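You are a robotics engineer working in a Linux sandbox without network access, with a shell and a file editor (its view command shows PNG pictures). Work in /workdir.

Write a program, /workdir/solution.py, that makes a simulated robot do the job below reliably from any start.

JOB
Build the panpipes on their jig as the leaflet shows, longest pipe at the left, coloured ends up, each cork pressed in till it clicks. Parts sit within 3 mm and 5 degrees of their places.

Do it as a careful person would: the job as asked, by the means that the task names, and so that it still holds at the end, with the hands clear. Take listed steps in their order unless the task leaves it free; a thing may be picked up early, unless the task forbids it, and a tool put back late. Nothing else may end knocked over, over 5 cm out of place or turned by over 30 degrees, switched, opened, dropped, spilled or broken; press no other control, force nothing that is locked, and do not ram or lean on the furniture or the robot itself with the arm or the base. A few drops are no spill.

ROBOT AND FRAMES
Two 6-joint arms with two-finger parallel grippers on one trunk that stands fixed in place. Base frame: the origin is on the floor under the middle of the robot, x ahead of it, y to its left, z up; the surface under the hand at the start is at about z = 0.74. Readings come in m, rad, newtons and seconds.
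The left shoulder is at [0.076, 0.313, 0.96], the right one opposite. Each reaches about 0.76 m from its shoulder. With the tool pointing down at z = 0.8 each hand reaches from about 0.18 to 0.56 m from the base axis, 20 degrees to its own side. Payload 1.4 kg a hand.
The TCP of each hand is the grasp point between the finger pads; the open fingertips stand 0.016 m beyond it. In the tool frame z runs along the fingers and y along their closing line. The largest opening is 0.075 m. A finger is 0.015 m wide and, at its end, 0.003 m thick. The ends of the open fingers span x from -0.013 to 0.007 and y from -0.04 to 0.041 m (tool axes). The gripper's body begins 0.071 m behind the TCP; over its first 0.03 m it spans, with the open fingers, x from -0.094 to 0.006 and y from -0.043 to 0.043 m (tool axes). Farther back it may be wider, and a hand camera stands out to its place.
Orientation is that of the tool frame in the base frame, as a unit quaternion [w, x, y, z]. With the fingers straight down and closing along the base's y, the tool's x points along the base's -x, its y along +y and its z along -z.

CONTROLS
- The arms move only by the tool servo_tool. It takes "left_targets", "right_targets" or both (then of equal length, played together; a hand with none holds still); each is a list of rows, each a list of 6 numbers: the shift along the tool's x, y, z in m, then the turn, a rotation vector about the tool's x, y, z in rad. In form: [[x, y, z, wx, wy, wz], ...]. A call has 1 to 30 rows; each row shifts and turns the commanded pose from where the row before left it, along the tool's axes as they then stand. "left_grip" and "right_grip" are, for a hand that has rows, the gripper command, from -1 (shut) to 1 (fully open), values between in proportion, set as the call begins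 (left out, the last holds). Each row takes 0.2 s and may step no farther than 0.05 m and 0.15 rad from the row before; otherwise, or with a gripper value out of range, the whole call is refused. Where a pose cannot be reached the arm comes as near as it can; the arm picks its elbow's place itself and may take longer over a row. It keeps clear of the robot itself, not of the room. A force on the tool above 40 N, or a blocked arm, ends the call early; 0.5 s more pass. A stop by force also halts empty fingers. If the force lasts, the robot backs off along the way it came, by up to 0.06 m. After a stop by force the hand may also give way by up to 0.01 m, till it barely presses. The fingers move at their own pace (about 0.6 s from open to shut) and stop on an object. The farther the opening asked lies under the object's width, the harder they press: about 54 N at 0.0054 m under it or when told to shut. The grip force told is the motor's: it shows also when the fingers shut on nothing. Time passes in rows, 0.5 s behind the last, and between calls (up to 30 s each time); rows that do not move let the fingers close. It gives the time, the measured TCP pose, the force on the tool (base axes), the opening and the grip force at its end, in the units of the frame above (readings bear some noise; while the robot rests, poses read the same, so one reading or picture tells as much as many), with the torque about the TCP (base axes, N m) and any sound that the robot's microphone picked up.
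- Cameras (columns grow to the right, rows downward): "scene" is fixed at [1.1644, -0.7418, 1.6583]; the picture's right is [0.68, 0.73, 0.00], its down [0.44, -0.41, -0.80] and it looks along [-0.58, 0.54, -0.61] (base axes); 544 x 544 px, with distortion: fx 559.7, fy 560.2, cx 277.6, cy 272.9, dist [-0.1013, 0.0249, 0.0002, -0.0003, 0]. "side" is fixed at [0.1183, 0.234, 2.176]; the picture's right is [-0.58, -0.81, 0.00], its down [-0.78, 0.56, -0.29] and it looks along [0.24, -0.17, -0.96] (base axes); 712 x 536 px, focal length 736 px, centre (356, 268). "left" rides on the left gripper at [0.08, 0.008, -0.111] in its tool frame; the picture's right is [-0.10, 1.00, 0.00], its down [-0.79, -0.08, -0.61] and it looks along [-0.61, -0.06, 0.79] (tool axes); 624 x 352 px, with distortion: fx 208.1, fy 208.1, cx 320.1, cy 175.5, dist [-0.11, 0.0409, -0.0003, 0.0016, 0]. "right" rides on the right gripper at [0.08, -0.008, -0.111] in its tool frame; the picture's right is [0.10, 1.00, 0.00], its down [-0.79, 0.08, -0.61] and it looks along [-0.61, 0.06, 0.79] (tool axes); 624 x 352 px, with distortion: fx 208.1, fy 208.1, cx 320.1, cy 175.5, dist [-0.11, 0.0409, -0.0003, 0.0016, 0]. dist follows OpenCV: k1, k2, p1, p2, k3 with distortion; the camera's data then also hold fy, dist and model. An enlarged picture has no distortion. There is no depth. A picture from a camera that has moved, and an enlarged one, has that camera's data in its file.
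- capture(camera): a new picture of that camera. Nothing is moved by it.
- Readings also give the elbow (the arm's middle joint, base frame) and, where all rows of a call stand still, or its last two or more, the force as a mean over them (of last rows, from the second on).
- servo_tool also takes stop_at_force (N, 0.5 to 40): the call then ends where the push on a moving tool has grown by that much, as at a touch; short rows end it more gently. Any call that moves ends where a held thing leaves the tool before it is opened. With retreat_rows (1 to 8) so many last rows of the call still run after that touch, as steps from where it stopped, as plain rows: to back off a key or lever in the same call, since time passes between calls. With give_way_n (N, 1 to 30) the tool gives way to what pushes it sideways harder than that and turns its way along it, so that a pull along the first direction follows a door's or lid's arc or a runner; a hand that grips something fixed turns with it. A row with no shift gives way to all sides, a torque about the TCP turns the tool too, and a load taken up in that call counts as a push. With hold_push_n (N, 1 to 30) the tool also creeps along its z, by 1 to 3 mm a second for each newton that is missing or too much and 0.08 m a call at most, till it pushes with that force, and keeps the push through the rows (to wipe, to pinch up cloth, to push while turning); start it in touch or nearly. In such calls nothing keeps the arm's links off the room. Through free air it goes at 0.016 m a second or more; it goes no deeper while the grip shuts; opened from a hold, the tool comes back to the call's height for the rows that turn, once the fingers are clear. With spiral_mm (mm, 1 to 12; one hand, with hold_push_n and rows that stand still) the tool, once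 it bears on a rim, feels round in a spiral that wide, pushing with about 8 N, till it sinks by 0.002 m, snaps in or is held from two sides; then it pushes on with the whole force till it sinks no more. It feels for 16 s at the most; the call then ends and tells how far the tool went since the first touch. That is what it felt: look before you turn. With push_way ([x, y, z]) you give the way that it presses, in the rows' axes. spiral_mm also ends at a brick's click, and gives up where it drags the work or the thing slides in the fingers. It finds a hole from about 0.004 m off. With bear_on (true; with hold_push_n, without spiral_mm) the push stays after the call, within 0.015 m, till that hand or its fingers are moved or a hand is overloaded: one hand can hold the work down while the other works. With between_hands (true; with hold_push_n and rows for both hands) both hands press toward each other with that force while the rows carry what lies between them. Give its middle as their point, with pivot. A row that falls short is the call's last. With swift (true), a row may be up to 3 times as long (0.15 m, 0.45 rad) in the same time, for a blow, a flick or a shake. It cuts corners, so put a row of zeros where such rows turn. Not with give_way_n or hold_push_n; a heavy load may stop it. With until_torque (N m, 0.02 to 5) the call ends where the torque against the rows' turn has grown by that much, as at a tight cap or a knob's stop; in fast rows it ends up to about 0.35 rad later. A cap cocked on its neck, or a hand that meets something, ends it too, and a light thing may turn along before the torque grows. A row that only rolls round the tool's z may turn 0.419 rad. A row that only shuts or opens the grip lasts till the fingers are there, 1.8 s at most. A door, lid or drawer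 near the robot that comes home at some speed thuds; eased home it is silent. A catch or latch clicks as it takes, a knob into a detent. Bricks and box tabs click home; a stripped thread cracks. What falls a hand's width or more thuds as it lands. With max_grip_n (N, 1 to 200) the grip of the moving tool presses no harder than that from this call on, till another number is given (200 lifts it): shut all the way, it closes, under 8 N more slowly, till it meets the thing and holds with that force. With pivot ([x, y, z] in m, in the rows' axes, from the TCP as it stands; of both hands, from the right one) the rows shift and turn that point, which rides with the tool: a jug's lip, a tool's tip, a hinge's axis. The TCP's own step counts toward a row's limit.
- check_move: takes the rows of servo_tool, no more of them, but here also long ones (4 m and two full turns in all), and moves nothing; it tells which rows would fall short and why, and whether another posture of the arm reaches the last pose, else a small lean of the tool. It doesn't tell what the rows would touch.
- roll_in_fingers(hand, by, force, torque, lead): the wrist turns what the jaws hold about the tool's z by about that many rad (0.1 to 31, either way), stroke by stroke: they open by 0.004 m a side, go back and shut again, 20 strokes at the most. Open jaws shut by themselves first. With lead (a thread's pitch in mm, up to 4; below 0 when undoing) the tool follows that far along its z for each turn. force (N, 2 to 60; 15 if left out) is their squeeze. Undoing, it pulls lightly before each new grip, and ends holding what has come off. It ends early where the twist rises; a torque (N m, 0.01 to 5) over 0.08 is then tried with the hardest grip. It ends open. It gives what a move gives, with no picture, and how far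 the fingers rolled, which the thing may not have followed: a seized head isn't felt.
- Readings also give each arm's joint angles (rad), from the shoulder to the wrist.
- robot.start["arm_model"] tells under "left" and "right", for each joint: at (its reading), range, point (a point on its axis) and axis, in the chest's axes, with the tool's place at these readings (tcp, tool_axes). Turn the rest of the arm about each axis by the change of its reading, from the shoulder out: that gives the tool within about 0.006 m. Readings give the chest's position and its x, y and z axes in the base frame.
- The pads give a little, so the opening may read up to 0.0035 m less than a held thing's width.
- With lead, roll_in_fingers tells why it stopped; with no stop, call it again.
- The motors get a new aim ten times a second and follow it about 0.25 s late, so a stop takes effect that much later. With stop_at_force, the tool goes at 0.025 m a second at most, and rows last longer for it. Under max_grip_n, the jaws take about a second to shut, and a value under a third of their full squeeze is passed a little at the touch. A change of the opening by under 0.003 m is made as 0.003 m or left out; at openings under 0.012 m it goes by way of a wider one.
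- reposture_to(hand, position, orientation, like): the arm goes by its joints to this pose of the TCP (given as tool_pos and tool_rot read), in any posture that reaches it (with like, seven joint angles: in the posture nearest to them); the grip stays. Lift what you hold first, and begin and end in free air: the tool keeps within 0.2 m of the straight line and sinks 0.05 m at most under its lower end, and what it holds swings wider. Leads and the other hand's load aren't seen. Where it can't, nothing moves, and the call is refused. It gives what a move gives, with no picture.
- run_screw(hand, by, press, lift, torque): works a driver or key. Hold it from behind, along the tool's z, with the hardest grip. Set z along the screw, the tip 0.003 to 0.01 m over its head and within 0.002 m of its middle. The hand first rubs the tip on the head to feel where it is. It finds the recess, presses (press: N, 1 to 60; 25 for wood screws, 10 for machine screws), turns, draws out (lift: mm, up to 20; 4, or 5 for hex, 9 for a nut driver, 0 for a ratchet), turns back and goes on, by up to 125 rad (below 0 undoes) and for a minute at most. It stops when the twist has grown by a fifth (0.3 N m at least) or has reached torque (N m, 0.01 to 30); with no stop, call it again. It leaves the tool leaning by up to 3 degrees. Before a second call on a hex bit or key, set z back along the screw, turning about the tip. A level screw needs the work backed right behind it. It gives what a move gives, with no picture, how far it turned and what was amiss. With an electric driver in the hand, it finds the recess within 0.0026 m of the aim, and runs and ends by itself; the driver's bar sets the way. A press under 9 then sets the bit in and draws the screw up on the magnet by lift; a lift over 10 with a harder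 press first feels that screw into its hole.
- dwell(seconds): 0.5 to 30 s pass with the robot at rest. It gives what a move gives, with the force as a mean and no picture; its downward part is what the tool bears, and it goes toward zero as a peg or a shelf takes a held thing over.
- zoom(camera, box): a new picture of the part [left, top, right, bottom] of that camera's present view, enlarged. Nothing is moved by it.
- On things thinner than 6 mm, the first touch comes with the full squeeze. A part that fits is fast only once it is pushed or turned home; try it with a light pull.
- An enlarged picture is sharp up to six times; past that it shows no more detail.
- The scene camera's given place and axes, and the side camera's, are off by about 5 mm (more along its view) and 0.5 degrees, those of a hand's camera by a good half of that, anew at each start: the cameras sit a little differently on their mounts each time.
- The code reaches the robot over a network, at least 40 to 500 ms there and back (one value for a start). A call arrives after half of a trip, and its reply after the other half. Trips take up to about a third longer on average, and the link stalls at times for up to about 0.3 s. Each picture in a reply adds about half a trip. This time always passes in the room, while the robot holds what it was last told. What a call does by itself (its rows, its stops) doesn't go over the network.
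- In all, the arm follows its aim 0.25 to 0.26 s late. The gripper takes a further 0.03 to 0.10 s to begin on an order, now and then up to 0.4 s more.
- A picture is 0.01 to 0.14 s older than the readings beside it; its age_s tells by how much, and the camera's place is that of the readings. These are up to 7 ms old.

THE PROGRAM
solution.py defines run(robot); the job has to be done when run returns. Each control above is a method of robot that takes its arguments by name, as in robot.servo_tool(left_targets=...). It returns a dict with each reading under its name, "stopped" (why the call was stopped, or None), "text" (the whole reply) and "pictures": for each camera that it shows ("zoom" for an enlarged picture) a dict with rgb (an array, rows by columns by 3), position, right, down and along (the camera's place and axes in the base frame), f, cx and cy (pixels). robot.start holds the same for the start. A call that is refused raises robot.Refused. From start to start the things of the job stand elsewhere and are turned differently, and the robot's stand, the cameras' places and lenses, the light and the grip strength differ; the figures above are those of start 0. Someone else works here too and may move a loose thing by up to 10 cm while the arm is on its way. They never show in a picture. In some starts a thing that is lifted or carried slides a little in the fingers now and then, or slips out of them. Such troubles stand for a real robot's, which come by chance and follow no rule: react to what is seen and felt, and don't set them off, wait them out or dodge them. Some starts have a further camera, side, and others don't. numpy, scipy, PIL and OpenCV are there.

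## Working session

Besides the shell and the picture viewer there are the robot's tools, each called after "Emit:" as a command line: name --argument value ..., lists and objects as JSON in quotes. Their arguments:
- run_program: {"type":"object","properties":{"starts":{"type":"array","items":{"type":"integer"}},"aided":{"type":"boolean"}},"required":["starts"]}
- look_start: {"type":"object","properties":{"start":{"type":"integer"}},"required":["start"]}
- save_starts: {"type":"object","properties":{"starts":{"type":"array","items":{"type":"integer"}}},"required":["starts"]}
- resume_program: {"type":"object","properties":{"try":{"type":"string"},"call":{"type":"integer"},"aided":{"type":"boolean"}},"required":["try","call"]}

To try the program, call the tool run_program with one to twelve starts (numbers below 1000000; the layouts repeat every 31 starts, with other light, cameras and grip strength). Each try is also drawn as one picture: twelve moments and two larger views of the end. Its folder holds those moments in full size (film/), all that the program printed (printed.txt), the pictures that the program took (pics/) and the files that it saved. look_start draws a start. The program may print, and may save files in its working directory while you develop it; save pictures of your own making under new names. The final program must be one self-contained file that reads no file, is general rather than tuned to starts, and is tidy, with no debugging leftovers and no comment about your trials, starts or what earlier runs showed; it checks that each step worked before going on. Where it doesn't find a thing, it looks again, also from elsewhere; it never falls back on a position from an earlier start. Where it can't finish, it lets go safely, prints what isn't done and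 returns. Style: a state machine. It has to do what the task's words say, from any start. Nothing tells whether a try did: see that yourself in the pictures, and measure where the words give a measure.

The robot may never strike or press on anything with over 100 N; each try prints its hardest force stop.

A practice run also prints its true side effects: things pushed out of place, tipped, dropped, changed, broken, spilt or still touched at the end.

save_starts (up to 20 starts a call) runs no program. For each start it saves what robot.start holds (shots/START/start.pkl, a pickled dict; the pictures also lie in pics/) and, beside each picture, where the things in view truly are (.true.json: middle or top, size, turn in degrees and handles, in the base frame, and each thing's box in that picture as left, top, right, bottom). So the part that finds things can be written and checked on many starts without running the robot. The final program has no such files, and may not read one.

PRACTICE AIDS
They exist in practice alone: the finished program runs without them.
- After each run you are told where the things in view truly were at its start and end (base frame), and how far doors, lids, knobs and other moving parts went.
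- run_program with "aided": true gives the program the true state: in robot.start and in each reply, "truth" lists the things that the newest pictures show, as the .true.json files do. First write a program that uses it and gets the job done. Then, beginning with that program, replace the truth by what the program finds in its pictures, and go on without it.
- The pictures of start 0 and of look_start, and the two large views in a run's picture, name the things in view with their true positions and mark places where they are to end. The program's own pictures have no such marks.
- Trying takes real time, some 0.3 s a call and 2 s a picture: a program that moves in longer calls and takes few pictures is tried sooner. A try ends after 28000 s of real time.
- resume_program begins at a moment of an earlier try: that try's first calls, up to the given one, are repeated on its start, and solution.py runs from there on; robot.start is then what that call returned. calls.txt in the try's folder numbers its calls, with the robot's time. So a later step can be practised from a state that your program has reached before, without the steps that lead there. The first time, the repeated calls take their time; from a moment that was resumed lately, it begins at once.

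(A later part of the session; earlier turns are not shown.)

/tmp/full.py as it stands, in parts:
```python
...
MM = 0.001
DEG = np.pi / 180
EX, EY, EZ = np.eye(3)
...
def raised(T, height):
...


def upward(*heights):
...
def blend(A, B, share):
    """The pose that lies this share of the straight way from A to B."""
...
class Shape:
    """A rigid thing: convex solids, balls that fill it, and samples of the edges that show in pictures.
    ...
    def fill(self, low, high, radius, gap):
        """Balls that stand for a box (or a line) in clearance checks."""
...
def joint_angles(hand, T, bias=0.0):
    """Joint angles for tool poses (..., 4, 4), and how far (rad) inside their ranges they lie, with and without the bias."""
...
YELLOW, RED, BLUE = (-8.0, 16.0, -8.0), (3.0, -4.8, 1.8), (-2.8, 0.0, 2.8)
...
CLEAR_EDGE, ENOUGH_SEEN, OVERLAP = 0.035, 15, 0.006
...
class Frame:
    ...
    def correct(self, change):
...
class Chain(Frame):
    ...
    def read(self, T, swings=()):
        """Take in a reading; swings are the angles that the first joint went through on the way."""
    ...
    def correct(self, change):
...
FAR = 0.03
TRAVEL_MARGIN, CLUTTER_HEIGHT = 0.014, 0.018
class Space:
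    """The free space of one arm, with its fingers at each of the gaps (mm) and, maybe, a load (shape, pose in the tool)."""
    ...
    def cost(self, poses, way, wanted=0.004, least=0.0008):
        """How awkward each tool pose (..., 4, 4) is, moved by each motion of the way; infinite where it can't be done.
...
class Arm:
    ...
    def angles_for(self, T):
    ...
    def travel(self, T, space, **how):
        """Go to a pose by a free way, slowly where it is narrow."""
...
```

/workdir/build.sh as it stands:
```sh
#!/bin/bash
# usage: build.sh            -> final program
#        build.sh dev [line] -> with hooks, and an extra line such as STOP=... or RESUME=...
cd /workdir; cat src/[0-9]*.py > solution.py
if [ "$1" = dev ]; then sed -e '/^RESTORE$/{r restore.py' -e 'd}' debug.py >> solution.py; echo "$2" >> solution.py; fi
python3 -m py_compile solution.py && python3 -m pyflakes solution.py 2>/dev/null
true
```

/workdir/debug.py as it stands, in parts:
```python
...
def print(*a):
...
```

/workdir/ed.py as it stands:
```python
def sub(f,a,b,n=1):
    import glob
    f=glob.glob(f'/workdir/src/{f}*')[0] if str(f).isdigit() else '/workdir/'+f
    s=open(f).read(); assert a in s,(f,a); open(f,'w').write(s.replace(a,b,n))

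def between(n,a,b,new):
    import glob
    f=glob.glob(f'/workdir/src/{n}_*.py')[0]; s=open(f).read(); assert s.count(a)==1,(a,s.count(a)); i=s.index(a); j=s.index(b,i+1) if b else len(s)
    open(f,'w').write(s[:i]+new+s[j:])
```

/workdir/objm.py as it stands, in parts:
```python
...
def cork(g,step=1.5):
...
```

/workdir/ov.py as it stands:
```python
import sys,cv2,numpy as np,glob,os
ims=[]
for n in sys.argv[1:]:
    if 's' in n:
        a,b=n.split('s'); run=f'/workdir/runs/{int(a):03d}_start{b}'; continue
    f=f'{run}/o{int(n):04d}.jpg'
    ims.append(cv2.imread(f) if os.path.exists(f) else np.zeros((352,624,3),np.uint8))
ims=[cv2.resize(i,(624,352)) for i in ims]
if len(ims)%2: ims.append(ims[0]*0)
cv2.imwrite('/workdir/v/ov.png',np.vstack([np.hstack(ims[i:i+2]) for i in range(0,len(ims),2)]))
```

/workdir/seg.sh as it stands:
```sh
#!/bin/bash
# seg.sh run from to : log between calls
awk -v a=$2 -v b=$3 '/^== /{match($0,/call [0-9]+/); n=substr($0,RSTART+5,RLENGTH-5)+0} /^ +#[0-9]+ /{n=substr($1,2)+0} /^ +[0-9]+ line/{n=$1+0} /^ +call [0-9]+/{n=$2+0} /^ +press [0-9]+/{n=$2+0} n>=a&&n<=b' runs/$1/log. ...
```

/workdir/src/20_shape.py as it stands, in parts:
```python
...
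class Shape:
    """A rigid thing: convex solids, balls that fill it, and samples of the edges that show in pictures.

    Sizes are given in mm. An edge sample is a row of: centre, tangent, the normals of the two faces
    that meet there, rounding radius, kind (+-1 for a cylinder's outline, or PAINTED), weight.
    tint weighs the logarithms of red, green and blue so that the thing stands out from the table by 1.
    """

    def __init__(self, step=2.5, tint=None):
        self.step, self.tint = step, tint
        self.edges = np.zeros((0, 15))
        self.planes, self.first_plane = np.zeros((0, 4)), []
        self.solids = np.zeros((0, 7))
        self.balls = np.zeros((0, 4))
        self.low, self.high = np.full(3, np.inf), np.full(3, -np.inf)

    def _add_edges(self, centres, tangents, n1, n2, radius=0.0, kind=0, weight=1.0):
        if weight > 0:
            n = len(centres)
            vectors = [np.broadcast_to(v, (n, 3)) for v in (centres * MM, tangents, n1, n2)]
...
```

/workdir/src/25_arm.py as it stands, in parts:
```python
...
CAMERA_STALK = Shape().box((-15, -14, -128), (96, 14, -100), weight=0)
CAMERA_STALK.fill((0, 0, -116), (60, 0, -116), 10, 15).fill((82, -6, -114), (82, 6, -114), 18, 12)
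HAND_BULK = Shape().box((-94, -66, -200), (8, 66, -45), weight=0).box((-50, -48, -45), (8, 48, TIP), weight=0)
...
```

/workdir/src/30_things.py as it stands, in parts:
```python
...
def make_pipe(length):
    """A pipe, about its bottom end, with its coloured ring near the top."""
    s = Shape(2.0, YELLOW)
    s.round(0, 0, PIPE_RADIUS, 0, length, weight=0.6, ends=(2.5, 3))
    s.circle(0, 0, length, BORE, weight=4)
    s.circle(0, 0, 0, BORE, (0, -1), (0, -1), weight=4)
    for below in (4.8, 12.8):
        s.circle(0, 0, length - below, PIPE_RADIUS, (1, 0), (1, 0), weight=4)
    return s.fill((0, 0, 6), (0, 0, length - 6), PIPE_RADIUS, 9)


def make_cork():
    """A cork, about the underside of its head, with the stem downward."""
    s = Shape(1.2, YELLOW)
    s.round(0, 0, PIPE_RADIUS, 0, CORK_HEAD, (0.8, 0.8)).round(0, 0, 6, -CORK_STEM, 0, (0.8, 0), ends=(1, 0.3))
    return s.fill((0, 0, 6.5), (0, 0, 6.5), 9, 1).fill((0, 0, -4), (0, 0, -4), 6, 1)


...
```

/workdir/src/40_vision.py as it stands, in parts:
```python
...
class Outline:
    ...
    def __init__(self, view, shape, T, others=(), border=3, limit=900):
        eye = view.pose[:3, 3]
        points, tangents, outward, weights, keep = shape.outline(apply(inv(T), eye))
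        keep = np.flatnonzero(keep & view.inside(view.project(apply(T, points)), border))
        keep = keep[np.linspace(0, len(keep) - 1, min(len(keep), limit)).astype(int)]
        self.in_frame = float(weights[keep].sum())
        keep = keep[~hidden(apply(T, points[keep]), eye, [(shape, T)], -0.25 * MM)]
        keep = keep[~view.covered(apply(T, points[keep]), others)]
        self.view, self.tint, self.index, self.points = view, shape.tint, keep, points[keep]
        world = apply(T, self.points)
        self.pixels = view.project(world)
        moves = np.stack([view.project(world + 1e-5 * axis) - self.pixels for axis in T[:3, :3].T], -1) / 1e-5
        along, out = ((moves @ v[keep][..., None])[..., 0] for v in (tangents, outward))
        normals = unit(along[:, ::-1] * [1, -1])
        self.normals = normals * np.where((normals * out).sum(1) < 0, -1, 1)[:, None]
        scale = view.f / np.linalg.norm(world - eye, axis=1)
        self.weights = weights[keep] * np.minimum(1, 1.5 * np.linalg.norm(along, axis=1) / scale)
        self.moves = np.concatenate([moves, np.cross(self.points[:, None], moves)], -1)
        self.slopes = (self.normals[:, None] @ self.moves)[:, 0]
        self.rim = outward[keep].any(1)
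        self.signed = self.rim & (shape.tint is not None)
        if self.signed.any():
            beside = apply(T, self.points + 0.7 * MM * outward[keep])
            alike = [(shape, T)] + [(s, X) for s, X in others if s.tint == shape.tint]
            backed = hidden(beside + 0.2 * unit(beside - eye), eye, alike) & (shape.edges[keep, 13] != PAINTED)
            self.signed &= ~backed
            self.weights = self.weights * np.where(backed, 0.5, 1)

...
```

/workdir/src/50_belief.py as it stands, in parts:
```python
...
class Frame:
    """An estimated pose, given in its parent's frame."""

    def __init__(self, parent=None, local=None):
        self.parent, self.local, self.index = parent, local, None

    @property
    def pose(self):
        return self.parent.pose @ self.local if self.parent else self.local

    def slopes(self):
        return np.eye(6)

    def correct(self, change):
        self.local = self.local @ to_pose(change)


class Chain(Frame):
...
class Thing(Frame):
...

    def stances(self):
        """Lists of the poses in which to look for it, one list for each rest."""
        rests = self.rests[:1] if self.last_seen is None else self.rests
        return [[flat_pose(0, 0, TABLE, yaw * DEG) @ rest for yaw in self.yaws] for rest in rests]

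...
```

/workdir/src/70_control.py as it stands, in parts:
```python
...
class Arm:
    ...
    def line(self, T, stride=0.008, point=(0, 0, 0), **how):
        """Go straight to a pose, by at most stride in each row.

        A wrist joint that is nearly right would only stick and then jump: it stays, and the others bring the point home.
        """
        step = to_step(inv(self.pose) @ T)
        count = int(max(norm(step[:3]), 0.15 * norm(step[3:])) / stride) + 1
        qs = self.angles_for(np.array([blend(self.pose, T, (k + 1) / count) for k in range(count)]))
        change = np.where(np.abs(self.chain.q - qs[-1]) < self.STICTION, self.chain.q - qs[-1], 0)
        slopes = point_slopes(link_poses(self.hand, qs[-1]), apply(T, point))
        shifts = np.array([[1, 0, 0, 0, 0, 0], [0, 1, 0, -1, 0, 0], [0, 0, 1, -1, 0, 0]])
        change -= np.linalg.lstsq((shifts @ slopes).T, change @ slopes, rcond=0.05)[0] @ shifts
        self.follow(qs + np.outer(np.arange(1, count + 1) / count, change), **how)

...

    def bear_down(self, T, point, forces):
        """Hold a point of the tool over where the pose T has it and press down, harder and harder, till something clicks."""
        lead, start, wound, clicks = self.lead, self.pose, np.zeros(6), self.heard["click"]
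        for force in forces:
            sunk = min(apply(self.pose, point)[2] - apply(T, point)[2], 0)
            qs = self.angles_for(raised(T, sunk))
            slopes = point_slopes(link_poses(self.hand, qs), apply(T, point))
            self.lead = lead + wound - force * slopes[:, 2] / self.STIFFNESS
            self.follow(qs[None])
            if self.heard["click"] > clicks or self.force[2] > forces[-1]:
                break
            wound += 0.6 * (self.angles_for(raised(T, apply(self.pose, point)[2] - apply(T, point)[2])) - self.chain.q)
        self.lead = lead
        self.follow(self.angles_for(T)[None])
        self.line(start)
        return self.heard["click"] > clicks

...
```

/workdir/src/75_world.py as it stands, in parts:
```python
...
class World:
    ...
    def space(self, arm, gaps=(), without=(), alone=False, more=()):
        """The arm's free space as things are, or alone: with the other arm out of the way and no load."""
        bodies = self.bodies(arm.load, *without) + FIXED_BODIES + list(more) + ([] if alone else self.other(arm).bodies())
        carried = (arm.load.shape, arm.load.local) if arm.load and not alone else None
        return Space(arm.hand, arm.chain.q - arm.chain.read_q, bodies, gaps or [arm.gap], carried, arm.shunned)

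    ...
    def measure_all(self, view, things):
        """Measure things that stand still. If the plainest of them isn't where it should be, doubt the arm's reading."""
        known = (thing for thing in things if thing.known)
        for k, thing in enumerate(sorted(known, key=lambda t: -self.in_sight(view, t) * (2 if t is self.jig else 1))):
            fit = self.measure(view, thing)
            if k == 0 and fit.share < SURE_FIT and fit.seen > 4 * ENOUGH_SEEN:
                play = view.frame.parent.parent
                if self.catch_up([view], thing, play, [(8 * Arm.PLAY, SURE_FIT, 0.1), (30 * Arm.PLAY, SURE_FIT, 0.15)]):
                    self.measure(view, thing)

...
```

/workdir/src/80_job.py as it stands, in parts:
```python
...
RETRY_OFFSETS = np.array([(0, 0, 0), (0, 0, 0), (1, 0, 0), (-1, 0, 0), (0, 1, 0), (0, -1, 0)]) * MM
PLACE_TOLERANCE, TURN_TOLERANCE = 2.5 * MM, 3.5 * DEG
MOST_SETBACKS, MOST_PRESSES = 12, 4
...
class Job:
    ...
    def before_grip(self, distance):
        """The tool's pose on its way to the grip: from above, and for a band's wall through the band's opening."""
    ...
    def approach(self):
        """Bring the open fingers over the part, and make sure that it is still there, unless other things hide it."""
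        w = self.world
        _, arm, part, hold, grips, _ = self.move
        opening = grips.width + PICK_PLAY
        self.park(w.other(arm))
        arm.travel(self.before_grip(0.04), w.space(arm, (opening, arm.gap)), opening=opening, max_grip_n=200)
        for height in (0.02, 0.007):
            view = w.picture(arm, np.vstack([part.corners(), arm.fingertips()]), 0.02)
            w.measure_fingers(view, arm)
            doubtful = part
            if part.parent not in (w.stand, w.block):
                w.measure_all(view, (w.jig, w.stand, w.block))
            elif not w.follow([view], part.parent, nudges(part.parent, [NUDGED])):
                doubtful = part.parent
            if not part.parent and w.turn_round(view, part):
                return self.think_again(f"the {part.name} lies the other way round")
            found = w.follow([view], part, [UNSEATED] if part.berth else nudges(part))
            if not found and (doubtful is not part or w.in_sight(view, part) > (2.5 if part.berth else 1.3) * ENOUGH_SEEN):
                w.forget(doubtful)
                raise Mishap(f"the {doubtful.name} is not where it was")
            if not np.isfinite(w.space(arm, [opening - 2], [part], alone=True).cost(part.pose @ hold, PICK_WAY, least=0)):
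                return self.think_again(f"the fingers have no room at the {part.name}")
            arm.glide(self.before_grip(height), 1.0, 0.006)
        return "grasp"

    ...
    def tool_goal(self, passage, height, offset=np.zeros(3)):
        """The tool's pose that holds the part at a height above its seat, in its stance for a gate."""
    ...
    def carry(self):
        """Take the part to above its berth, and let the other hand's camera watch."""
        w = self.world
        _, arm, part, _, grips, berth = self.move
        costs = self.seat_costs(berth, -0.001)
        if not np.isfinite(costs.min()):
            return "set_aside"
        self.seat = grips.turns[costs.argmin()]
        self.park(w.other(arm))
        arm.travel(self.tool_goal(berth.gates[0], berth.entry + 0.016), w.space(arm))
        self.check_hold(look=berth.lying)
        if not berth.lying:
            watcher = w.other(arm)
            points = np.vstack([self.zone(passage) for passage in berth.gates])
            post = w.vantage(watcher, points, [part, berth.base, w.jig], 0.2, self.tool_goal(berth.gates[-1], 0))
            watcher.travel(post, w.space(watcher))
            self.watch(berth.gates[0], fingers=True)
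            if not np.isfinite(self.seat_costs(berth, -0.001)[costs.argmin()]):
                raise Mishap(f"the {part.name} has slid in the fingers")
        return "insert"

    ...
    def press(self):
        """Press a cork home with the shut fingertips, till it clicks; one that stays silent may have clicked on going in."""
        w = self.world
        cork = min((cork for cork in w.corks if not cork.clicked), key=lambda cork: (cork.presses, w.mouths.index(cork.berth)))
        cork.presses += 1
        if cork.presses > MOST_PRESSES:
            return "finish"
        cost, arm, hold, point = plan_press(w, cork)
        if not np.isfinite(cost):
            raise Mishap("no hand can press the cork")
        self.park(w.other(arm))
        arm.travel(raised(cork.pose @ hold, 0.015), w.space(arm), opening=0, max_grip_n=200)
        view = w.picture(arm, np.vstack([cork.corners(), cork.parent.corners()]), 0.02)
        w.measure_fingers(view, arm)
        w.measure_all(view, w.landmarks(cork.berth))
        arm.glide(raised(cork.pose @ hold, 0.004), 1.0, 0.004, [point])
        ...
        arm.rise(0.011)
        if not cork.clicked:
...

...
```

View /workdir/v/cam.png

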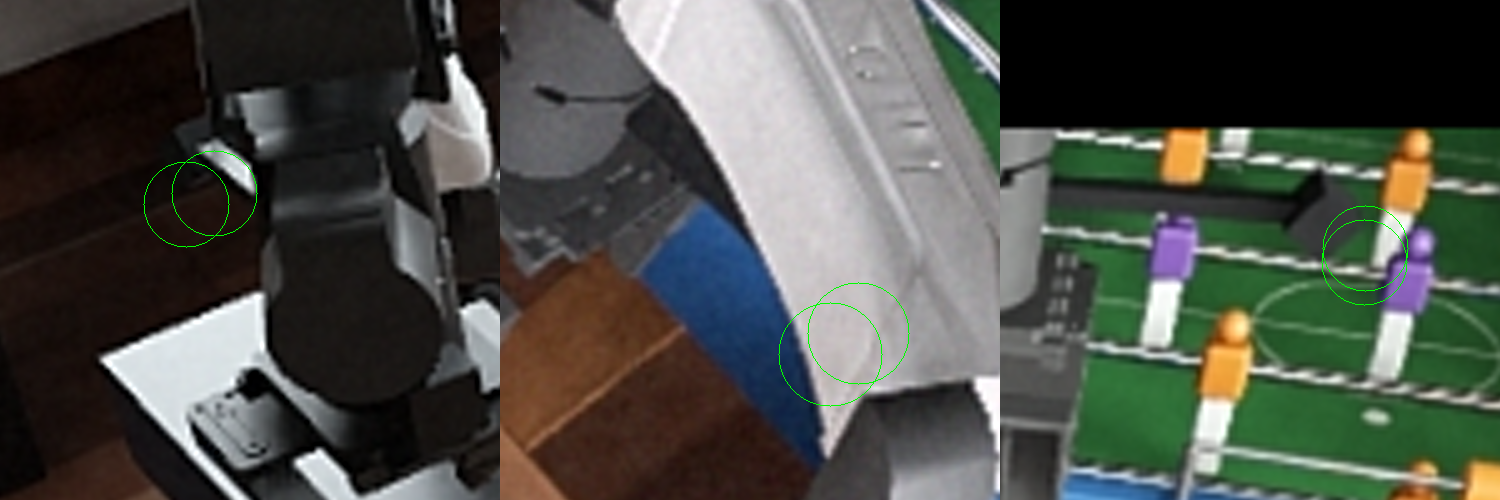

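```bash
cd /workdir && python3 - <<'E'
from ed import *
sub(25,"fill((82, -6, -114), (82, 6, -114), 18, 12)","fill((85, -8, -117), (85, 8, -117), 21, 16)")
E
f() { ./seg.sh $1 $2 $3 150 | grep -v "jig 0\.[6-9]\|pipe [0-8] 0\.[6-9]\|stand 0\|block 0\.[6-9]\| 1\.00" | cut -c1-130; }; f 040_start107 598 617 | head -40; echo ...; f 040_start107 666 684 | head -40; echo ...; f 040_start107 699 716 | head -36; OMP_NUM_THREADS=1 python3 t9.py runs/040_start107/ck0676.pkl | tail -n +9;  OMP_NUM_THREADS=1 python3 t9.py runs/040_start107/ck0709.pkl | tail -n +9
```

```text
 598 line err [ 0.1 0.3 -1.9] turn [-0.08 0.15 -0.03] F [-0.9 -0.6 -1. ] gap 17
 599 line err [-0.5 0.8 -0.6] turn [ 0.04 0.16 -0.22] F [ 0.6 0.2 -1.9] gap 17
 #600 cork 0.80/37 [0.0 -0.7 -1.3 -0.4 -2.1 0.0]
 follow cork True [0.0 -0.6 -1.2 -0.4 -2.0 0.0]
== carry (call 600, 1499s) mem 226/292
 #604 cork 0.03/54 BAD [0.8 0.0 0.1 0.0 0.0 -0.1]
 #604 pipe 2 0.32/21 BAD [-4.1 2.7 0.5 0.1 0.1 0.2]
 #604 pipe 1 0.03/26 BAD [1.7 -0.4 -0.1 -0.0 -0.3 -0.1]
 #604 pipe 3 0.38/25 BAD [-3.9 2.2 0.2 0.1 0.6 0.1]
 #604 jig 0.20/2 BAD [0.0 -0.2 0.0 -0.0 -0.0 -0.0]
 #605 cork 0.54/23 BAD [-0.2 -0.2 0.4 -0.1 0.3 -0.1]
 #604 cork 0.62/26 [-0.1 -0.1 -0.3 0.0 0.1 0.0]
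 #605 cork 0.24/44 BAD [-2.2 -0.7 0.5 -0.6 0.1 -0.0]
 follow cork False [-0.1 -0.1 -0.3 0.0 0.1 0.0]
!! MISHAP the cork is not seen over its place
== recover (call 605, 1515s) mem 242/292
== carry (call 606, 1519s) mem 242/292
 #610 cork 0.03/51 BAD [0.8 -0.1 -0.0 -0.0 0.0 -0.1]
 #610 pipe 2 0.25/31 BAD [-1.2 2.9 0.6 0.1 0.1 0.1]
 #610 pipe 1 0.00/18 BAD [-0.2 -0.7 -0.2 -0.0 0.0 0.0]
 #610 pipe 3 0.34/27 BAD [-2.6 0.8 0.2 0.0 0.2 0.1]
 #611 cork 0.68/61 [-0.7 1.1 -0.4 -0.4 0.0 0.1]
 #610 cork 0.68/26 [-0.0 -0.0 -0.1 0.0 -0.0 0.0]
 #611 cork 0.13/25 BAD [0.6 -0.1 1.1 0.1 -0.0 0.0]
 follow cork False [-0.0 -0.0 -0.1 0.0 -0.0 0.0]
!! MISHAP the cork is not seen over its place
== recover (call 611, 1537s) mem 219/292
== carry (call 612, 1540s) mem 219/292
 #616 cork 0.05/54 BAD [-0.1 1.6 0.5 0.1 0.0 0.0]
 #616 pipe 2 0.18/36 BAD [-1.4 -0.8 -0.3 -0.1 0.1 0.0]
 #616 pipe 3 0.20/26 BAD [-2.1 0.7 0.0 0.0 0.1 0.0]
 #616 pipe 1 0.02/11 BAD [-0.3 0.0 0.0 0.0 0.0 0.0]
 #617 cork 0.75/29 [-0.4 -0.1 0.5 0.3 0.3 0.1]
 #616 cork 0.70/26 [-0.0 -0.0 -0.1 -0.0 0.1 -0.0]
 #617 cork 0.68/54 [0.3 -4.6 0.1 0.1 -0.0 0.2]
 gate 9: part vs seat [-5.3 -1.5 24. ] turn [ 0.02 0.32 -0.16]
 holding h-72/t52 watcher at [311.6 233.8 969. ]
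== insert (call 617, 1555s) mem 192/292
...
 #666 cork 0.78/24 [-0.1 -0.2 0.1 0.2 0.1 -0.0]
 #666 cork 0.64/61 [0.1 -2.6 0.3 -1.5 -1.0 3.6]
 follow cork True [-0.7 0.0 -1.5 0.1 1.3 5.0]
 gate 9: part vs seat [-2. 0.6 12. ] turn [1.24 0.69 5.18]
 667 line h=11.5 err [2.3 0.5 1. ] turn [-0.38 -0.07 0.35] F [4.4 2.3 0.5] gap 17
 668 line h=11.5 err [-0.5 0.6 0.2] turn [-0.34 -0.05 0. ] F [4.7 1.4 0.3] gap 17
 669 line h=8.0 err [-0.2 1.1 1.9] turn [-0.13 -0.14 0.12] F [-3.1 -1. -0.1] gap 17
 670 line h=5.0 err [-0.2 0.1 2.6] turn [-0.24 -0.05 0.08] F [0.9 1. 0.5] gap 17
 671 line h=3.5 err [0.2 1.4 3.6] turn [ 0.48 -0.36 0.24] F [1.9 1.6 2.4] gap 17
 #672 cork 0.64/37 [-2.5 -0.4 0.0 0.3 -0.0 0.3]
 #673 cork 0.71/27 [-0.1 -0.3 0.1 0.3 0.0 -0.0]
 #672 cork 0.71/28 [-0.0 0.1 -0.0 -0.0 -0.4 -1.4]
 #673 cork 0.77/41 [0.1 -0.1 -0.0 -0.2 0.7 -6.2]
 follow cork True [1.0 -0.5 2.3 -1.5 -2.7 -12.3]
 gate 9: part vs seat [2.3 0.7 9.2] turn [ -3.14 0.02 -12.57]
 674 line h=15.0 err [-16.9 -10.6 -18.1] turn [-1.5 2.86 -0.23] F [ 2. 0.4 -1.2] gap 17
 675 line h=15.0 err [-21.1 -12.1 -26.8] turn [-2.73 4.76 -0.32] F [ 1.6 0.9 -1.6] gap 17
 676 line h=15.0 err [-24.4 -14.1 -36.5] turn [-3.69 6.4 -0.12] F [-1.7 -0.8 -0.1] gap 17
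!! MISHAP the right arm does not get where it is sent
== recover (call 676, 1692s) mem 184/292
== set_aside (call 676, 1692s) mem 184/292
== carry (call 676, 1692s) mem 184/292
 #681 cork 0.58/39 [-0.1 0.1 -0.0 -0.1 0.1 -2.3]
 follow cork True [-0.0 0.0 -0.0 -0.0 0.1 -2.3]
 holding h77/t38 watcher at [ 149.7 389.7 1112.7]
== insert (call 681, 1724s) mem 184/292
 682 line h=6.0 err [ 2.5 1.7 -0.3] turn [-0.45 0.46 -0.13] F [0.9 1.1 0.7] gap 17
 683 line h=6.0 err [ 1.7 0.6 -0.5] turn [-0.21 0.04 -0.23] F [ 0.5 -0.1 -0.3] gap 17
 684 line h=6.0 err [ 1.4 0.3 -0.2] turn [-0.21 0.04 -0.25] F [ 1.7 1.5 -2.3] gap 17
...
 700 line err [-0.5 -0.6 -2.6] turn [ 0.2 -0.05 0.07] F [ 0.3 0.5 -1.7] gap 17
 701 line err [-1.5 -0.3 0.9] turn [ 0.09 -0.08 0.06] F [-0.5 0.4 -1.4] gap 17
 #702 cork 0.64/58 [0.3 1.4 0.0 0.3 -1.1 0.4]
 follow cork True [0.3 1.4 0.0 0.3 -1.0 0.4]
== carry (call 702, 1759s) mem 192/292
 #705 pipe 1 0.13/47 BAD [-0.0 -0.2 0.4 -0.0 -0.1 0.1]
 #705 cork 0.51/26 BAD [0.2 -0.4 0.6 -0.1 0.2 -0.1]
 #706 cork 0.93/19 [-0.8 0.2 0.7 -0.3 0.3 -0.0]
 #705 cork 0.79/49 [-0.1 -0.1 0.1 0.3 -0.2 0.0]
 #706 cork 0.64/31 [-0.5 -1.7 0.3 0.7 -0.4 0.0]
 follow cork True [-0.4 -1.1 0.3 0.4 -0.2 0.0]
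 gate 9: part vs seat [-1. 9.6 32.1] turn [2.52 0.11 0.75]
 holding h89/t46 watcher at [ 175.8 83.2 1052.4]
== insert (call 706, 1774s) mem 192/292
 707 line h=15.0 err [-1.8 9.8 12.8] turn [ 3.3 -0.42 1.38] F [-0.3 -0.7 12. ] gap 17
 708 line h=15.0 err [ 1.1 10.8 11. ] turn [ 3.48 -1.03 1.1 ] F [ 0.7 0.4 12.1] gap 17
 709 line h=15.0 err [1.5 9.5 9.2] turn [ 2.67 -0.6 1.13] F [-2.9 -3.3 12.5] gap 17
!! MISHAP the right arm does not get where it is sent
== recover (call 709, 1786s) mem 192/292
== carry (call 710, 1790s) mem 192/292
 #714 cork 0.80/13 BAD [-0.3 -0.2 0.4 0.0 -0.4 0.1]
 #715 cork 0.77/41 [-0.1 0.1 0.1 0.1 0.1 0.0]
 #714 cork 0.76/46 [0.0 0.1 -0.0 0.9 -0.1 -0.2]
 #715 cork 0.58/48 [0.1 -0.1 -0.0 -0.4 0.2 -0.0]
 follow cork True [0.5 1.3 0.5 8.8 -2.9 -0.4]
 gate 9: part vs seat [-1.9 -6.4 17.6] turn [ 5. -4.37 -1.76]
!! MISHAP the cork has slid in the fingers
== recover (call 715, 1810s) mem 192/292
== carry (call 716, 1813s) mem 192/292
table 124.15259298385527 6 [-82.1  26.8 -60. ]
pipe 1 [460.3 142.  846.7] gap 20.7 link 6 ball [ 4.9 10.3 14.2] thing in tool [-23.7  40.9  61.5]
pipe 2 [459.7 120.9 837.7] gap 4.4 link 6 ball [ 4.4 11.1  6.8] thing in tool [-43.3  32.2  53.2]
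pipe 3 [458.3 100.1 829.7] gap -4.9 link 6 ball [-16.2  11.6   1.9] thing in tool [-61.8  23.   44.9]
pipe 4 [458.   79.1 818.9] gap 10.3 link 6 ball [-35.3  15.3 -20.1] thing in tool [-82.8  14.9  37.7]
pipe 5 [457.7  58.  812.8] gap 20.6 link 6 ball [-44.9  18.1 -31.1] thing in tool [-100.2    6.3   27.4]
pipe 6 [457.2  37.6 805.3] gap 30.0 link 6 ball [-62.1 -21.1 -46. ] thing in tool [-118.3   -2.1   18.6]
pipe 7 [456.5  16.4 800.7] gap 30.0 link 6 ball [-82.2 -26.2 -60. ] thing in tool [-134.6  -11.2    7.6]
table 199.46735844737344 6 [  6.2 -11.8  14.2]
pipe 1 [460.3 142.1 846.6] gap 10.2 link 6 ball [ 6.2  8.5 14.2] thing in tool [64.4  0.8 90.2]
pipe 2 [459.6 121.  837.7] gap 24.9 link 6 ball [ 6.2  8.5 14.2] thing in tool [85.4  1.  81. ]
cork [460.7 142.4 935.8] gap 1.3 link 6 ball [-4.1  8.5 14.3] thing in tool [-0.6  1.  29.1]
```

```bash
cd /workdir && ./seg.sh 040_start101 783 796 150 | cut -c1-130 | grep "##\|cork \|!!" | head -24; ./seg.sh 040_start102 790 803 150 | cut -c1-130 | grep "##\|cork \|!!" | head -24
```

```text
 #783 cork 0.82/37 [-0.2 -0.0 0.1 0.0 -0.2 0.0]
 #784 cork 0.74/60 [-0.0 -0.0 0.1 0.2 0.2 0.0]
 #783 cork 0.86/46 [0.0 0.6 0.9 0.1 -0.0 -0.0]
 #784 cork 0.84/62 [-0.1 -0.8 0.5 0.2 0.0 0.0]
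## cork at [537.2 41.6 749. ] cost 7.0 left w25 h-78/t24 -> table [344.9 256.7 749. ] DETOUR
 #787 cork block 0.96/254 [-0.5 0.7 -0.3 0.2 0.3 0.2]
 #787 cork 0.83/91 [0.0 0.0 -0.0 0.0 0.0 -18.7]
 follow cork True [-0.6 9.1 -0.7 -2.5 -3.4 -28.1]
!! MISHAP the fingers have no room at the cork
## cork at [531.5 48.8 748.3] cost 7.1 left w25 h-82/t23 -> table [ 339.2 -291.6 749. ] DETOUR
 #789 cork block 0.95/214 [-2.0 -0.7 0.8 -0.1 0.2 0.1]
 #789 cork 0.82/91 [-0.2 0.0 0.2 -0.0 -0.3 -6.5]
 follow cork True [-0.1 -0.1 0.2 0.0 -0.2 -6.5]
!! MISHAP the fingers have no room at the cork
## cork at [531.3 48.7 748.1] cost 7.1 left w18 h39/t6 -> table [287.1 105.7 749. ] DETOUR
 #791 cork block 0.97/78 [-0.3 -0.7 1.8 -0.4 -0.0 0.0]
 #791 cork 0.83/86 [0.2 0.7 -0.5 -2.7 1.1 -5.1]
 follow cork True [0.5 0.5 -0.3 -2.0 0.9 -5.1]
!! MISHAP the fingers have no room at the cork
## cork at [531.2 49.1 748.8] cost 8.7 right w25 h104/t39 -> table [395.9 -30.5 749. ] DETOUR
 #794 cork block 0.92/101 [-0.4 1.2 -0.1 0.0 -0.2 0.0]
 #794 cork 0.76/62 [-0.2 0.1 0.1 -0.7 0.7 -2.0]
 follow cork True [-0.0 0.0 0.0 -0.4 0.4 -1.9]
 #790 cork 0.84/37 [-0.0 0.1 -0.1 0.1 -0.1 0.0]
 #791 cork 0.62/56 [0.0 0.1 0.1 -0.0 0.1 -0.0]
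 #790 cork 0.85/45 [0.2 0.8 0.9 0.1 0.1 -0.0]
 #791 cork 0.77/58 [0.0 -0.4 0.6 -0.0 0.0 0.0]
 follow cork True [0.3 0.5 0.8 0.1 0.1 0.0]
## cork at [526. 39.3 749. ] cost 8.5 right w25 h91/t36 -> table [ 385.7 -308.6 749. ] DETOUR
 #794 cork block 0.97/83 [0.1 1.1 -0.7 0.1 0.1 -0.1]
 #794 cork 0.90/88 [0.8 0.9 0.1 -0.0 -0.0 2.3]
 follow cork True [6.3 2.7 -0.6 12.6 -21.4 3.0]
!! MISHAP the fingers have no room at the cork
## cork at [524.3 37.7 754.6] cost 7.1 right w25 h89/t47 -> table [296.8 131.2 749. ] DETOUR
 #796 cork block 0.91/94 [-0.2 1.3 -1.0 0.1 0.2 -0.1]
 #796 cork 0.90/86 [-0.0 -0.0 -0.1 -0.1 -0.0 4.4]
 follow cork True [-0.0 -0.1 -0.0 -0.1 -0.0 4.4]
!! MISHAP the fingers have no room at the cork
## cork at [524.3 37.8 754.7] cost 7.3 right w25 h73/t47 -> table [ 433.6 -239.4 749. ] DETOUR
 #798 cork block 0.93/93 [0.1 0.6 -0.5 0.1 0.0 0.1]
 #798 cork 0.85/85 [-0.1 -0.1 -0.1 0.1 -0.1 3.3]
 follow cork True [-0.1 -0.1 -0.1 0.0 -0.1 3.3]
!! MISHAP the fingers have no room at the cork
## cork at [524.3 38. 754.6] cost 7.1 right w25 h87/t42 -> table [314.4 60.1 749. ] DETOUR
 #800 cork block 1.00/79 [-0.1 1.1 -0.6 0.0 0.0 0.0]
 #800 cork 0.92/81 [-0.1 -0.0 0.2 0.1 -0.1 1.7]
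 follow cork True [-0.0 -0.0 0.0 0.0 -0.0 1.7]
```

```bash
cd /workdir && cat > t11.py <<'E'
import sys,glob,pickle,re
exec(''.join(open(f).read() for f in sorted(glob.glob('src/[0-9]*.py'))))
np.set_printoptions(precision=1,suppress=True,linewidth=200)
L=pickle.load(open('runs/040_start107/log.pkl','rb'))
for e in L:
    if e['hand']=='right' and (334<=e['n']<=341 or 670<=e['n']<=676 or 703<=e['n']<=707 or 601<=e['n']<=603):
        print(e['n'],e['true'][:3,3]*1000,'F',e['force'],'T',e['torque'],'aim',joint_angles('right',e['aim'])[0]/DEG,'read',joint_angles('right',e['read'])[0]/DEG)
# first-watch errors
rows=[]
for f in sorted(glob.glob('runs/03[79]_*/log.txt')+glob.glob('runs/040_*/log.txt')):
    st=''
    for l in open(f):
        if l.startswith('=='): st=l.split(')')[0]
        if l.startswith('##'): name=l[3:].split(' at')[0]
        m=re.match(r'\s+gate (30|9): part vs seat \[(.*?)\]',l)
        if m and 'carry' in st:
            v=[float(x) for x in m[2].split()]; v[2]-=int(m[1])+16; rows.append(v)
            if abs(v[1])>4.5 or v[2]>6: print(f[5:17],st,name,np.array(v))
R=np.array(rows); print(len(R),R.std(0),(np.abs(R[:,1])>3).mean())
E
python3 t11.py; python3 ov.py 40s107 604 605 705 706
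```

```text
334 [458.8   6.9 900.3] F [-3.  -0.4 12.9] T [0.  0.3 0. ] aim [ 29.2  29.1 100.9   9.   36.5 -40.7] read [ 29.4  28.  100.6   3.6  41.9 -39.2]
338 [452.   -0.5 916.8] F [ 1.5  1.  -0.3] T [0. 0. 0.] aim [ 29.6  26.2  97.2  13.6  39.6 -39.8] read [ 29.7  26.2  97.4  13.2  39.5 -39.4]
341 [454.1 -21.5 864.2] F [-0.7 -0.5  3.2] T [-0.2 -0.  -0. ] aim [ 26.3  39.8  82.4  37.4  46.3 -68.2] read [ 26.5  39.7  82.1  37.3  45.8 -67.6]
601 [494.6 -46.4 927.7] F [-8.  -1.6 -0.6] T [ 0.1 -0.1  0. ] aim [16.2 46.6 66.4 45.3 45.5 43.9] read [16.4 46.2 66.2 45.3 45.1 44.3]
602 [464.4 107.8 959.2] F [-1.3 -0.4 -0.3] T [-0.  0.  0.] aim [ 31.6  60.8  39.5  60.7  51.8 106.2] read [ 31.7  60.7  39.5  60.9  51.6 106.3]
670 [462.5 111.4 940. ] F [0.9 1.  0.5] T [0. 0. 0.] aim [ 32.3  54.4  54.3  47.4  46.3 113.5] read [ 32.4  54.5  53.8  48.   46.3 113.6]
671 [462.8 112.4 939.3] F [1.9 1.6 2.4] T [-0.  0. -0.] aim [ 32.4  54.4  54.6  47.1  46.3 113.5] read [ 32.5  54.4  54.6  46.7  46.8 113.6]
674 [449.1 100.2 926.4] F [ 2.   0.4 -1.2] T [-0.1  0.1 -0. ] aim [31.  75.2 17.2 79.9 52.6 93.9] read [31.1 72.2 23.4 76.5 52.2 94.6]
675 [445.7  99.2 917.7] F [ 1.6  0.9 -1.6] T [-0.  0.  0.] aim [31.3 76.1 17.2 81.  52.3 94.4] read [31.5 73.  23.6 77.6 52.1 94.9]
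676 [443.1  97.7 907.9] F [-1.7 -0.8 -0.1] T [ 0. -0. -0.] aim [31.3 77.4 17.2 82.3 52.2 94.1] read [31.4 75.4 21.  80.  52.  94.6]
703 [463.3 117.7 961.9] F [-3.8 -3.   2.3] T [0.1 0.1 0. ] aim [ 41.1  51.2  41.8  48.9  33.  -40.5] read [ 41.1  52.5  38.6  49.9  34.4 -40.2]
707 [458.2 120.7 958.9] F [-0.3 -0.7 12. ] T [0.1 0.1 0. ] aim [ 40.9  50.9  45.   47.6  31.9 -41.1] read [ 41.   50.4  43.8  46.1  35.  -40.7]
037_start47/ == carry (call 215, 519s pipe 5 [ 0.6  4.6 -1. ]
037_start50/ == carry (call 663, 1625s cork [-0.8 -4.9 -0.1]
037_start52/ == carry (call 624, 1318s cork [ 0.2 -6.5  1.1]
037_start59/ == carry (call 800, 1776s cork [ 0.5 -5.7  1.5]
039_start100 == carry (call 695, 1521s cork [-1.  -4.8  2.4]
039_start93/ == carry (call 479, 1154s cork [-1.1 -5.1  0.5]
039_start98/ == carry (call 616, 1446s cork [ 1.6 -4.9  1.1]
039_start99/ == carry (call 120, 340s pipe 3 [ 0.4  4.6 -1. ]
040_start105 == carry (call 135, 372s pipe 2 [-2.8 16.4 11.1]
040_start105 == carry (call 477, 1329s cork [1.8 7.1 3.6]
040_start105 == carry (call 750, 1986s cork [-0.6 -5.4  2.4]
040_start107 == carry (call 338, 838s pipe 8 [ -1.7 -37.1   0.3]
040_start107 == carry (call 566, 1435s cork [1.3 0.9 8.6]
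040_start107 == carry (call 702, 1759s cork [-1.   9.6  7.1]
040_start107 == carry (call 710, 1790s cork [-1.9 -6.4 -7.4]
040_start107 == carry (call 940, 2264s cork [ 2.2 -5.1  1. ]
040_start108 == carry (call 103, 271s pipe 3 [-0.7  4.7  0. ]
396 [1.8 2.9 2.1] 0.1414141414141414
```

View /workdir/v/ov.png

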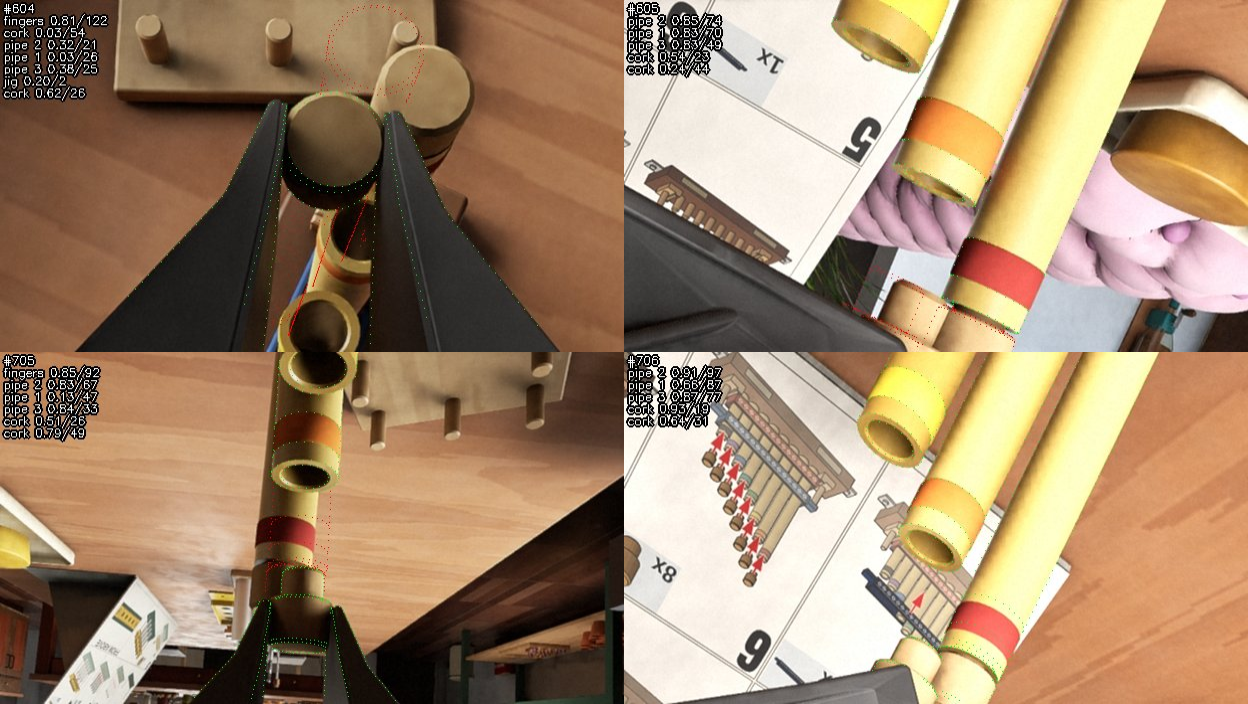

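```bash
cd /workdir && python3 - <<'E'
from ed import *
# no information about the spin of a round part
sub(20,'''    tint weighs the logarithms of red, green and blue so that the thing stands out from the table by 1.
    """

    def __init__(self, step=2.5, tint=None):
        self.step, self.tint = step, tint
''','''    tint weighs the logarithms of red, green and blue so that the thing stands out from the table by 1.
    A lathed shape is the same however it is spun about its z.
    """

    def __init__(self, step=2.5, tint=None, lathed=False):
        self.step, self.tint, self.freedoms = step, tint, np.r_[np.ones(5), not lathed]
''')
sub(30,"s = Shape(2.0, YELLOW)","s = Shape(2.0, YELLOW, lathed=True)")
sub(30,"s = Shape(1.2, YELLOW)","s = Shape(1.2, YELLOW, lathed=True)")
sub(40,"np.cross(self.points[:, None], moves)], -1)","np.cross(self.points[:, None], moves)], -1) * shape.freedoms")
sub(50,'''    def stances(self):''','''    def correct(self, change):
        super().correct(change * self.shape.freedoms)

    def stances(self):''')
sub(75,"fit.seen > 4 * ENOUGH_SEEN:","fit.seen > 3 * ENOUGH_SEEN:")
# straight moves end at the joints' ends
sub(70,'''        """Go straight to a pose, by at most stride in each row.
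''','''        """Go straight to a pose, or as far toward it as the joints reach, by at most stride in each row.
''')
sub(70,'''        qs = self.angles_for(np.array([blend(self.pose, T, (k + 1) / count) for k in range(count)]))
''','''        poses = np.array([blend(self.pose, T, (k + 1) / count) for k in range(count)])
        room = joint_angles(self.hand, poses, self.bias)[1]
        count = np.cumprod(room >= min(room[0], -0.5 * DEG)).sum()
        qs = self.angles_for(poses[:count])
''')
sub(70,'''    @property
    def gap(self):''','''    @property
    def bias(self):
        return self.chain.q - self.chain.read_q

    @property
    def gap(self):''')
sub(75,"Space(arm.hand, arm.chain.q - arm.chain.read_q,","Space(arm.hand, arm.bias,")
sub(70,'''    def bear_down(self''','''    def come_near(self, poses, space, **how):
        """Travel to the first of the poses that leaves room for the errors that only the next look will take out."""
        costs = space.cost(np.array(poses), upward(0), wanted=TRAVEL_MARGIN, least=-FAR) + 0.05 * np.arange(len(poses))
        self.travel(poses[costs.argmin()], space, **how)

    def bear_down(self''')
sub(80,"arm.travel(self.before_grip(0.04), w.space(arm, (opening, arm.gap)), opening=opening, max_grip_n=200)",
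 """arm.come_near([self.before_grip(distance) for distance in (0.04, 0.06, 0.08)], w.space(arm, (opening, arm.gap)),
                      opening=opening, max_grip_n=200)""")
sub(80,"arm.travel(self.tool_goal(berth.gates[0], berth.entry + 0.016), w.space(arm))",
 "arm.come_near([self.tool_goal(berth.gates[0], berth.entry + 0.016, offset) for offset in HOVER_OFFSETS], w.space(arm))")
sub(80,"arm.travel(raised(cork.pose @ hold, 0.015), w.space(arm), opening=0, max_grip_n=200)",
 "arm.come_near(upward(0.015, 0.025, 0.035) @ cork.pose @ hold, w.space(arm), opening=0, max_grip_n=200)")
sub(80,"PLACE_TOLERANCE, TURN","HOVER_OFFSETS = np.outer((0, -3, 3, -6, 6, -9, 9), EY * MM)\nPLACE_TOLERANCE, TURN")
E
./build.sh dev; grep -n "come_near" -B2 -A6 src/80_job.py | sed -n 1,60p
```

```text
184-        opening = grips.width + PICK_PLAY
185-        self.park(w.other(arm))
186:        arm.come_near([self.before_grip(distance) for distance in (0.04, 0.06, 0.08)], w.space(arm, (opening, arm.gap)),
187-                      opening=opening, max_grip_n=200)
188-        for height in (0.02, 0.007):
189-            view = w.picture(arm, np.vstack([part.corners(), arm.fingertips()]), 0.02)
190-            w.measure_fingers(view, arm)
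191-            doubtful = part
192-            if part.parent not in (w.stand, w.block):
--
268-        self.seat = grips.turns[costs.argmin()]
269-        self.park(w.other(arm))
270:        arm.come_near([self.tool_goal(berth.gates[0], berth.entry + 0.016, offset) for offset in HOVER_OFFSETS], w.space(arm))
271-        self.check_hold(look=berth.lying)
272-        if not berth.lying:
273-            watcher = w.other(arm)
274-            points = np.vstack([self.zone(passage) for passage in berth.gates])
275-            post = w.vantage(watcher, points, [part, berth.base, w.jig], 0.2, self.tool_goal(berth.gates[-1], 0))
276-            watcher.travel(post, w.space(watcher))
--
403-            raise Mishap("no hand can press the cork")
404-        self.park(w.other(arm))
405:        arm.come_near(upward(0.015, 0.025, 0.035) @ cork.pose @ hold, w.space(arm), opening=0, max_grip_n=200)
406-        view = w.picture(arm, np.vstack([cork.corners(), cork.parent.corners()]), 0.02)
407-        w.measure_fingers(view, arm)
408-        w.measure_all(view, w.landmarks(cork.berth))
409-        arm.glide(raised(cork.pose @ hold, 0.004), 1.0, 0.004, [point])
410-        clicked_before = cork.presses > 1 and w.heard["click"] > sum(each.clicked for each in w.corks)
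411-        cork.clicked = arm.bear_down(cork.pose @ hold, point, PRESS_FORCES) or clicked_before
```

```bash
cd /workdir && ls && cat build.sh && wc -l src/* && ./build.sh dev && python3 -c "import ast;ast.parse(open('solution.py').read());print('ok')" && rm -rf old/src_1220 && cp -r src old/src_1220 && df -h . | tail -1
```

```text
__pycache__
ba.py
build.sh
camdata.py
camfit.py
camreg.py
debug.py
dev.py
drophook.py
e1.py
e2.py
ed.py
jigm.py
kin.py
kinfit.py
lag.py
mem1.py
mont.py
objm.py
old
ortho.py
ov.py
pics
plantest.py
probe.txt
ps.txt
pt_a.txt
pt_b.txt
restore.py
retries.py
runs
scenes.py
seg.sh
shots
solution.py
src
start0
t.py
t1.py
t10.py
t11.py
t2.py
t3.py
t4.py
t5.py
t6.py
t7.py
t8.py
t9.py
v
#!/bin/bash
# usage: build.sh            -> final program
#        build.sh dev [line] -> with hooks, and an extra line such as STOP=... or RESUME=...
cd /workdir; cat src/[0-9]*.py > solution.py
if [ "$1" = dev ]; then sed -e '/^RESTORE$/{r restore.py' -e 'd}' debug.py >> solution.py; echo "$2" >> solution.py; fi
python3 -m py_compile solution.py && python3 -m pyflakes solution.py 2>/dev/null
true
     7 src/00_head.py
   124 src/10_math.py
   170 src/20_shape.py
   113 src/25_arm.py
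   113 src/30_things.py
   308 src/40_vision.py
   139 src/50_belief.py
   284 src/60_planning.py
   217 src/70_control.py
   251 src/75_world.py
    94 src/78_moves.py
   456 src/80_job.py
    10 src/90_run.py
  2286 total
ok
/dev/vda        252G  7.9G   74G  10% /
```

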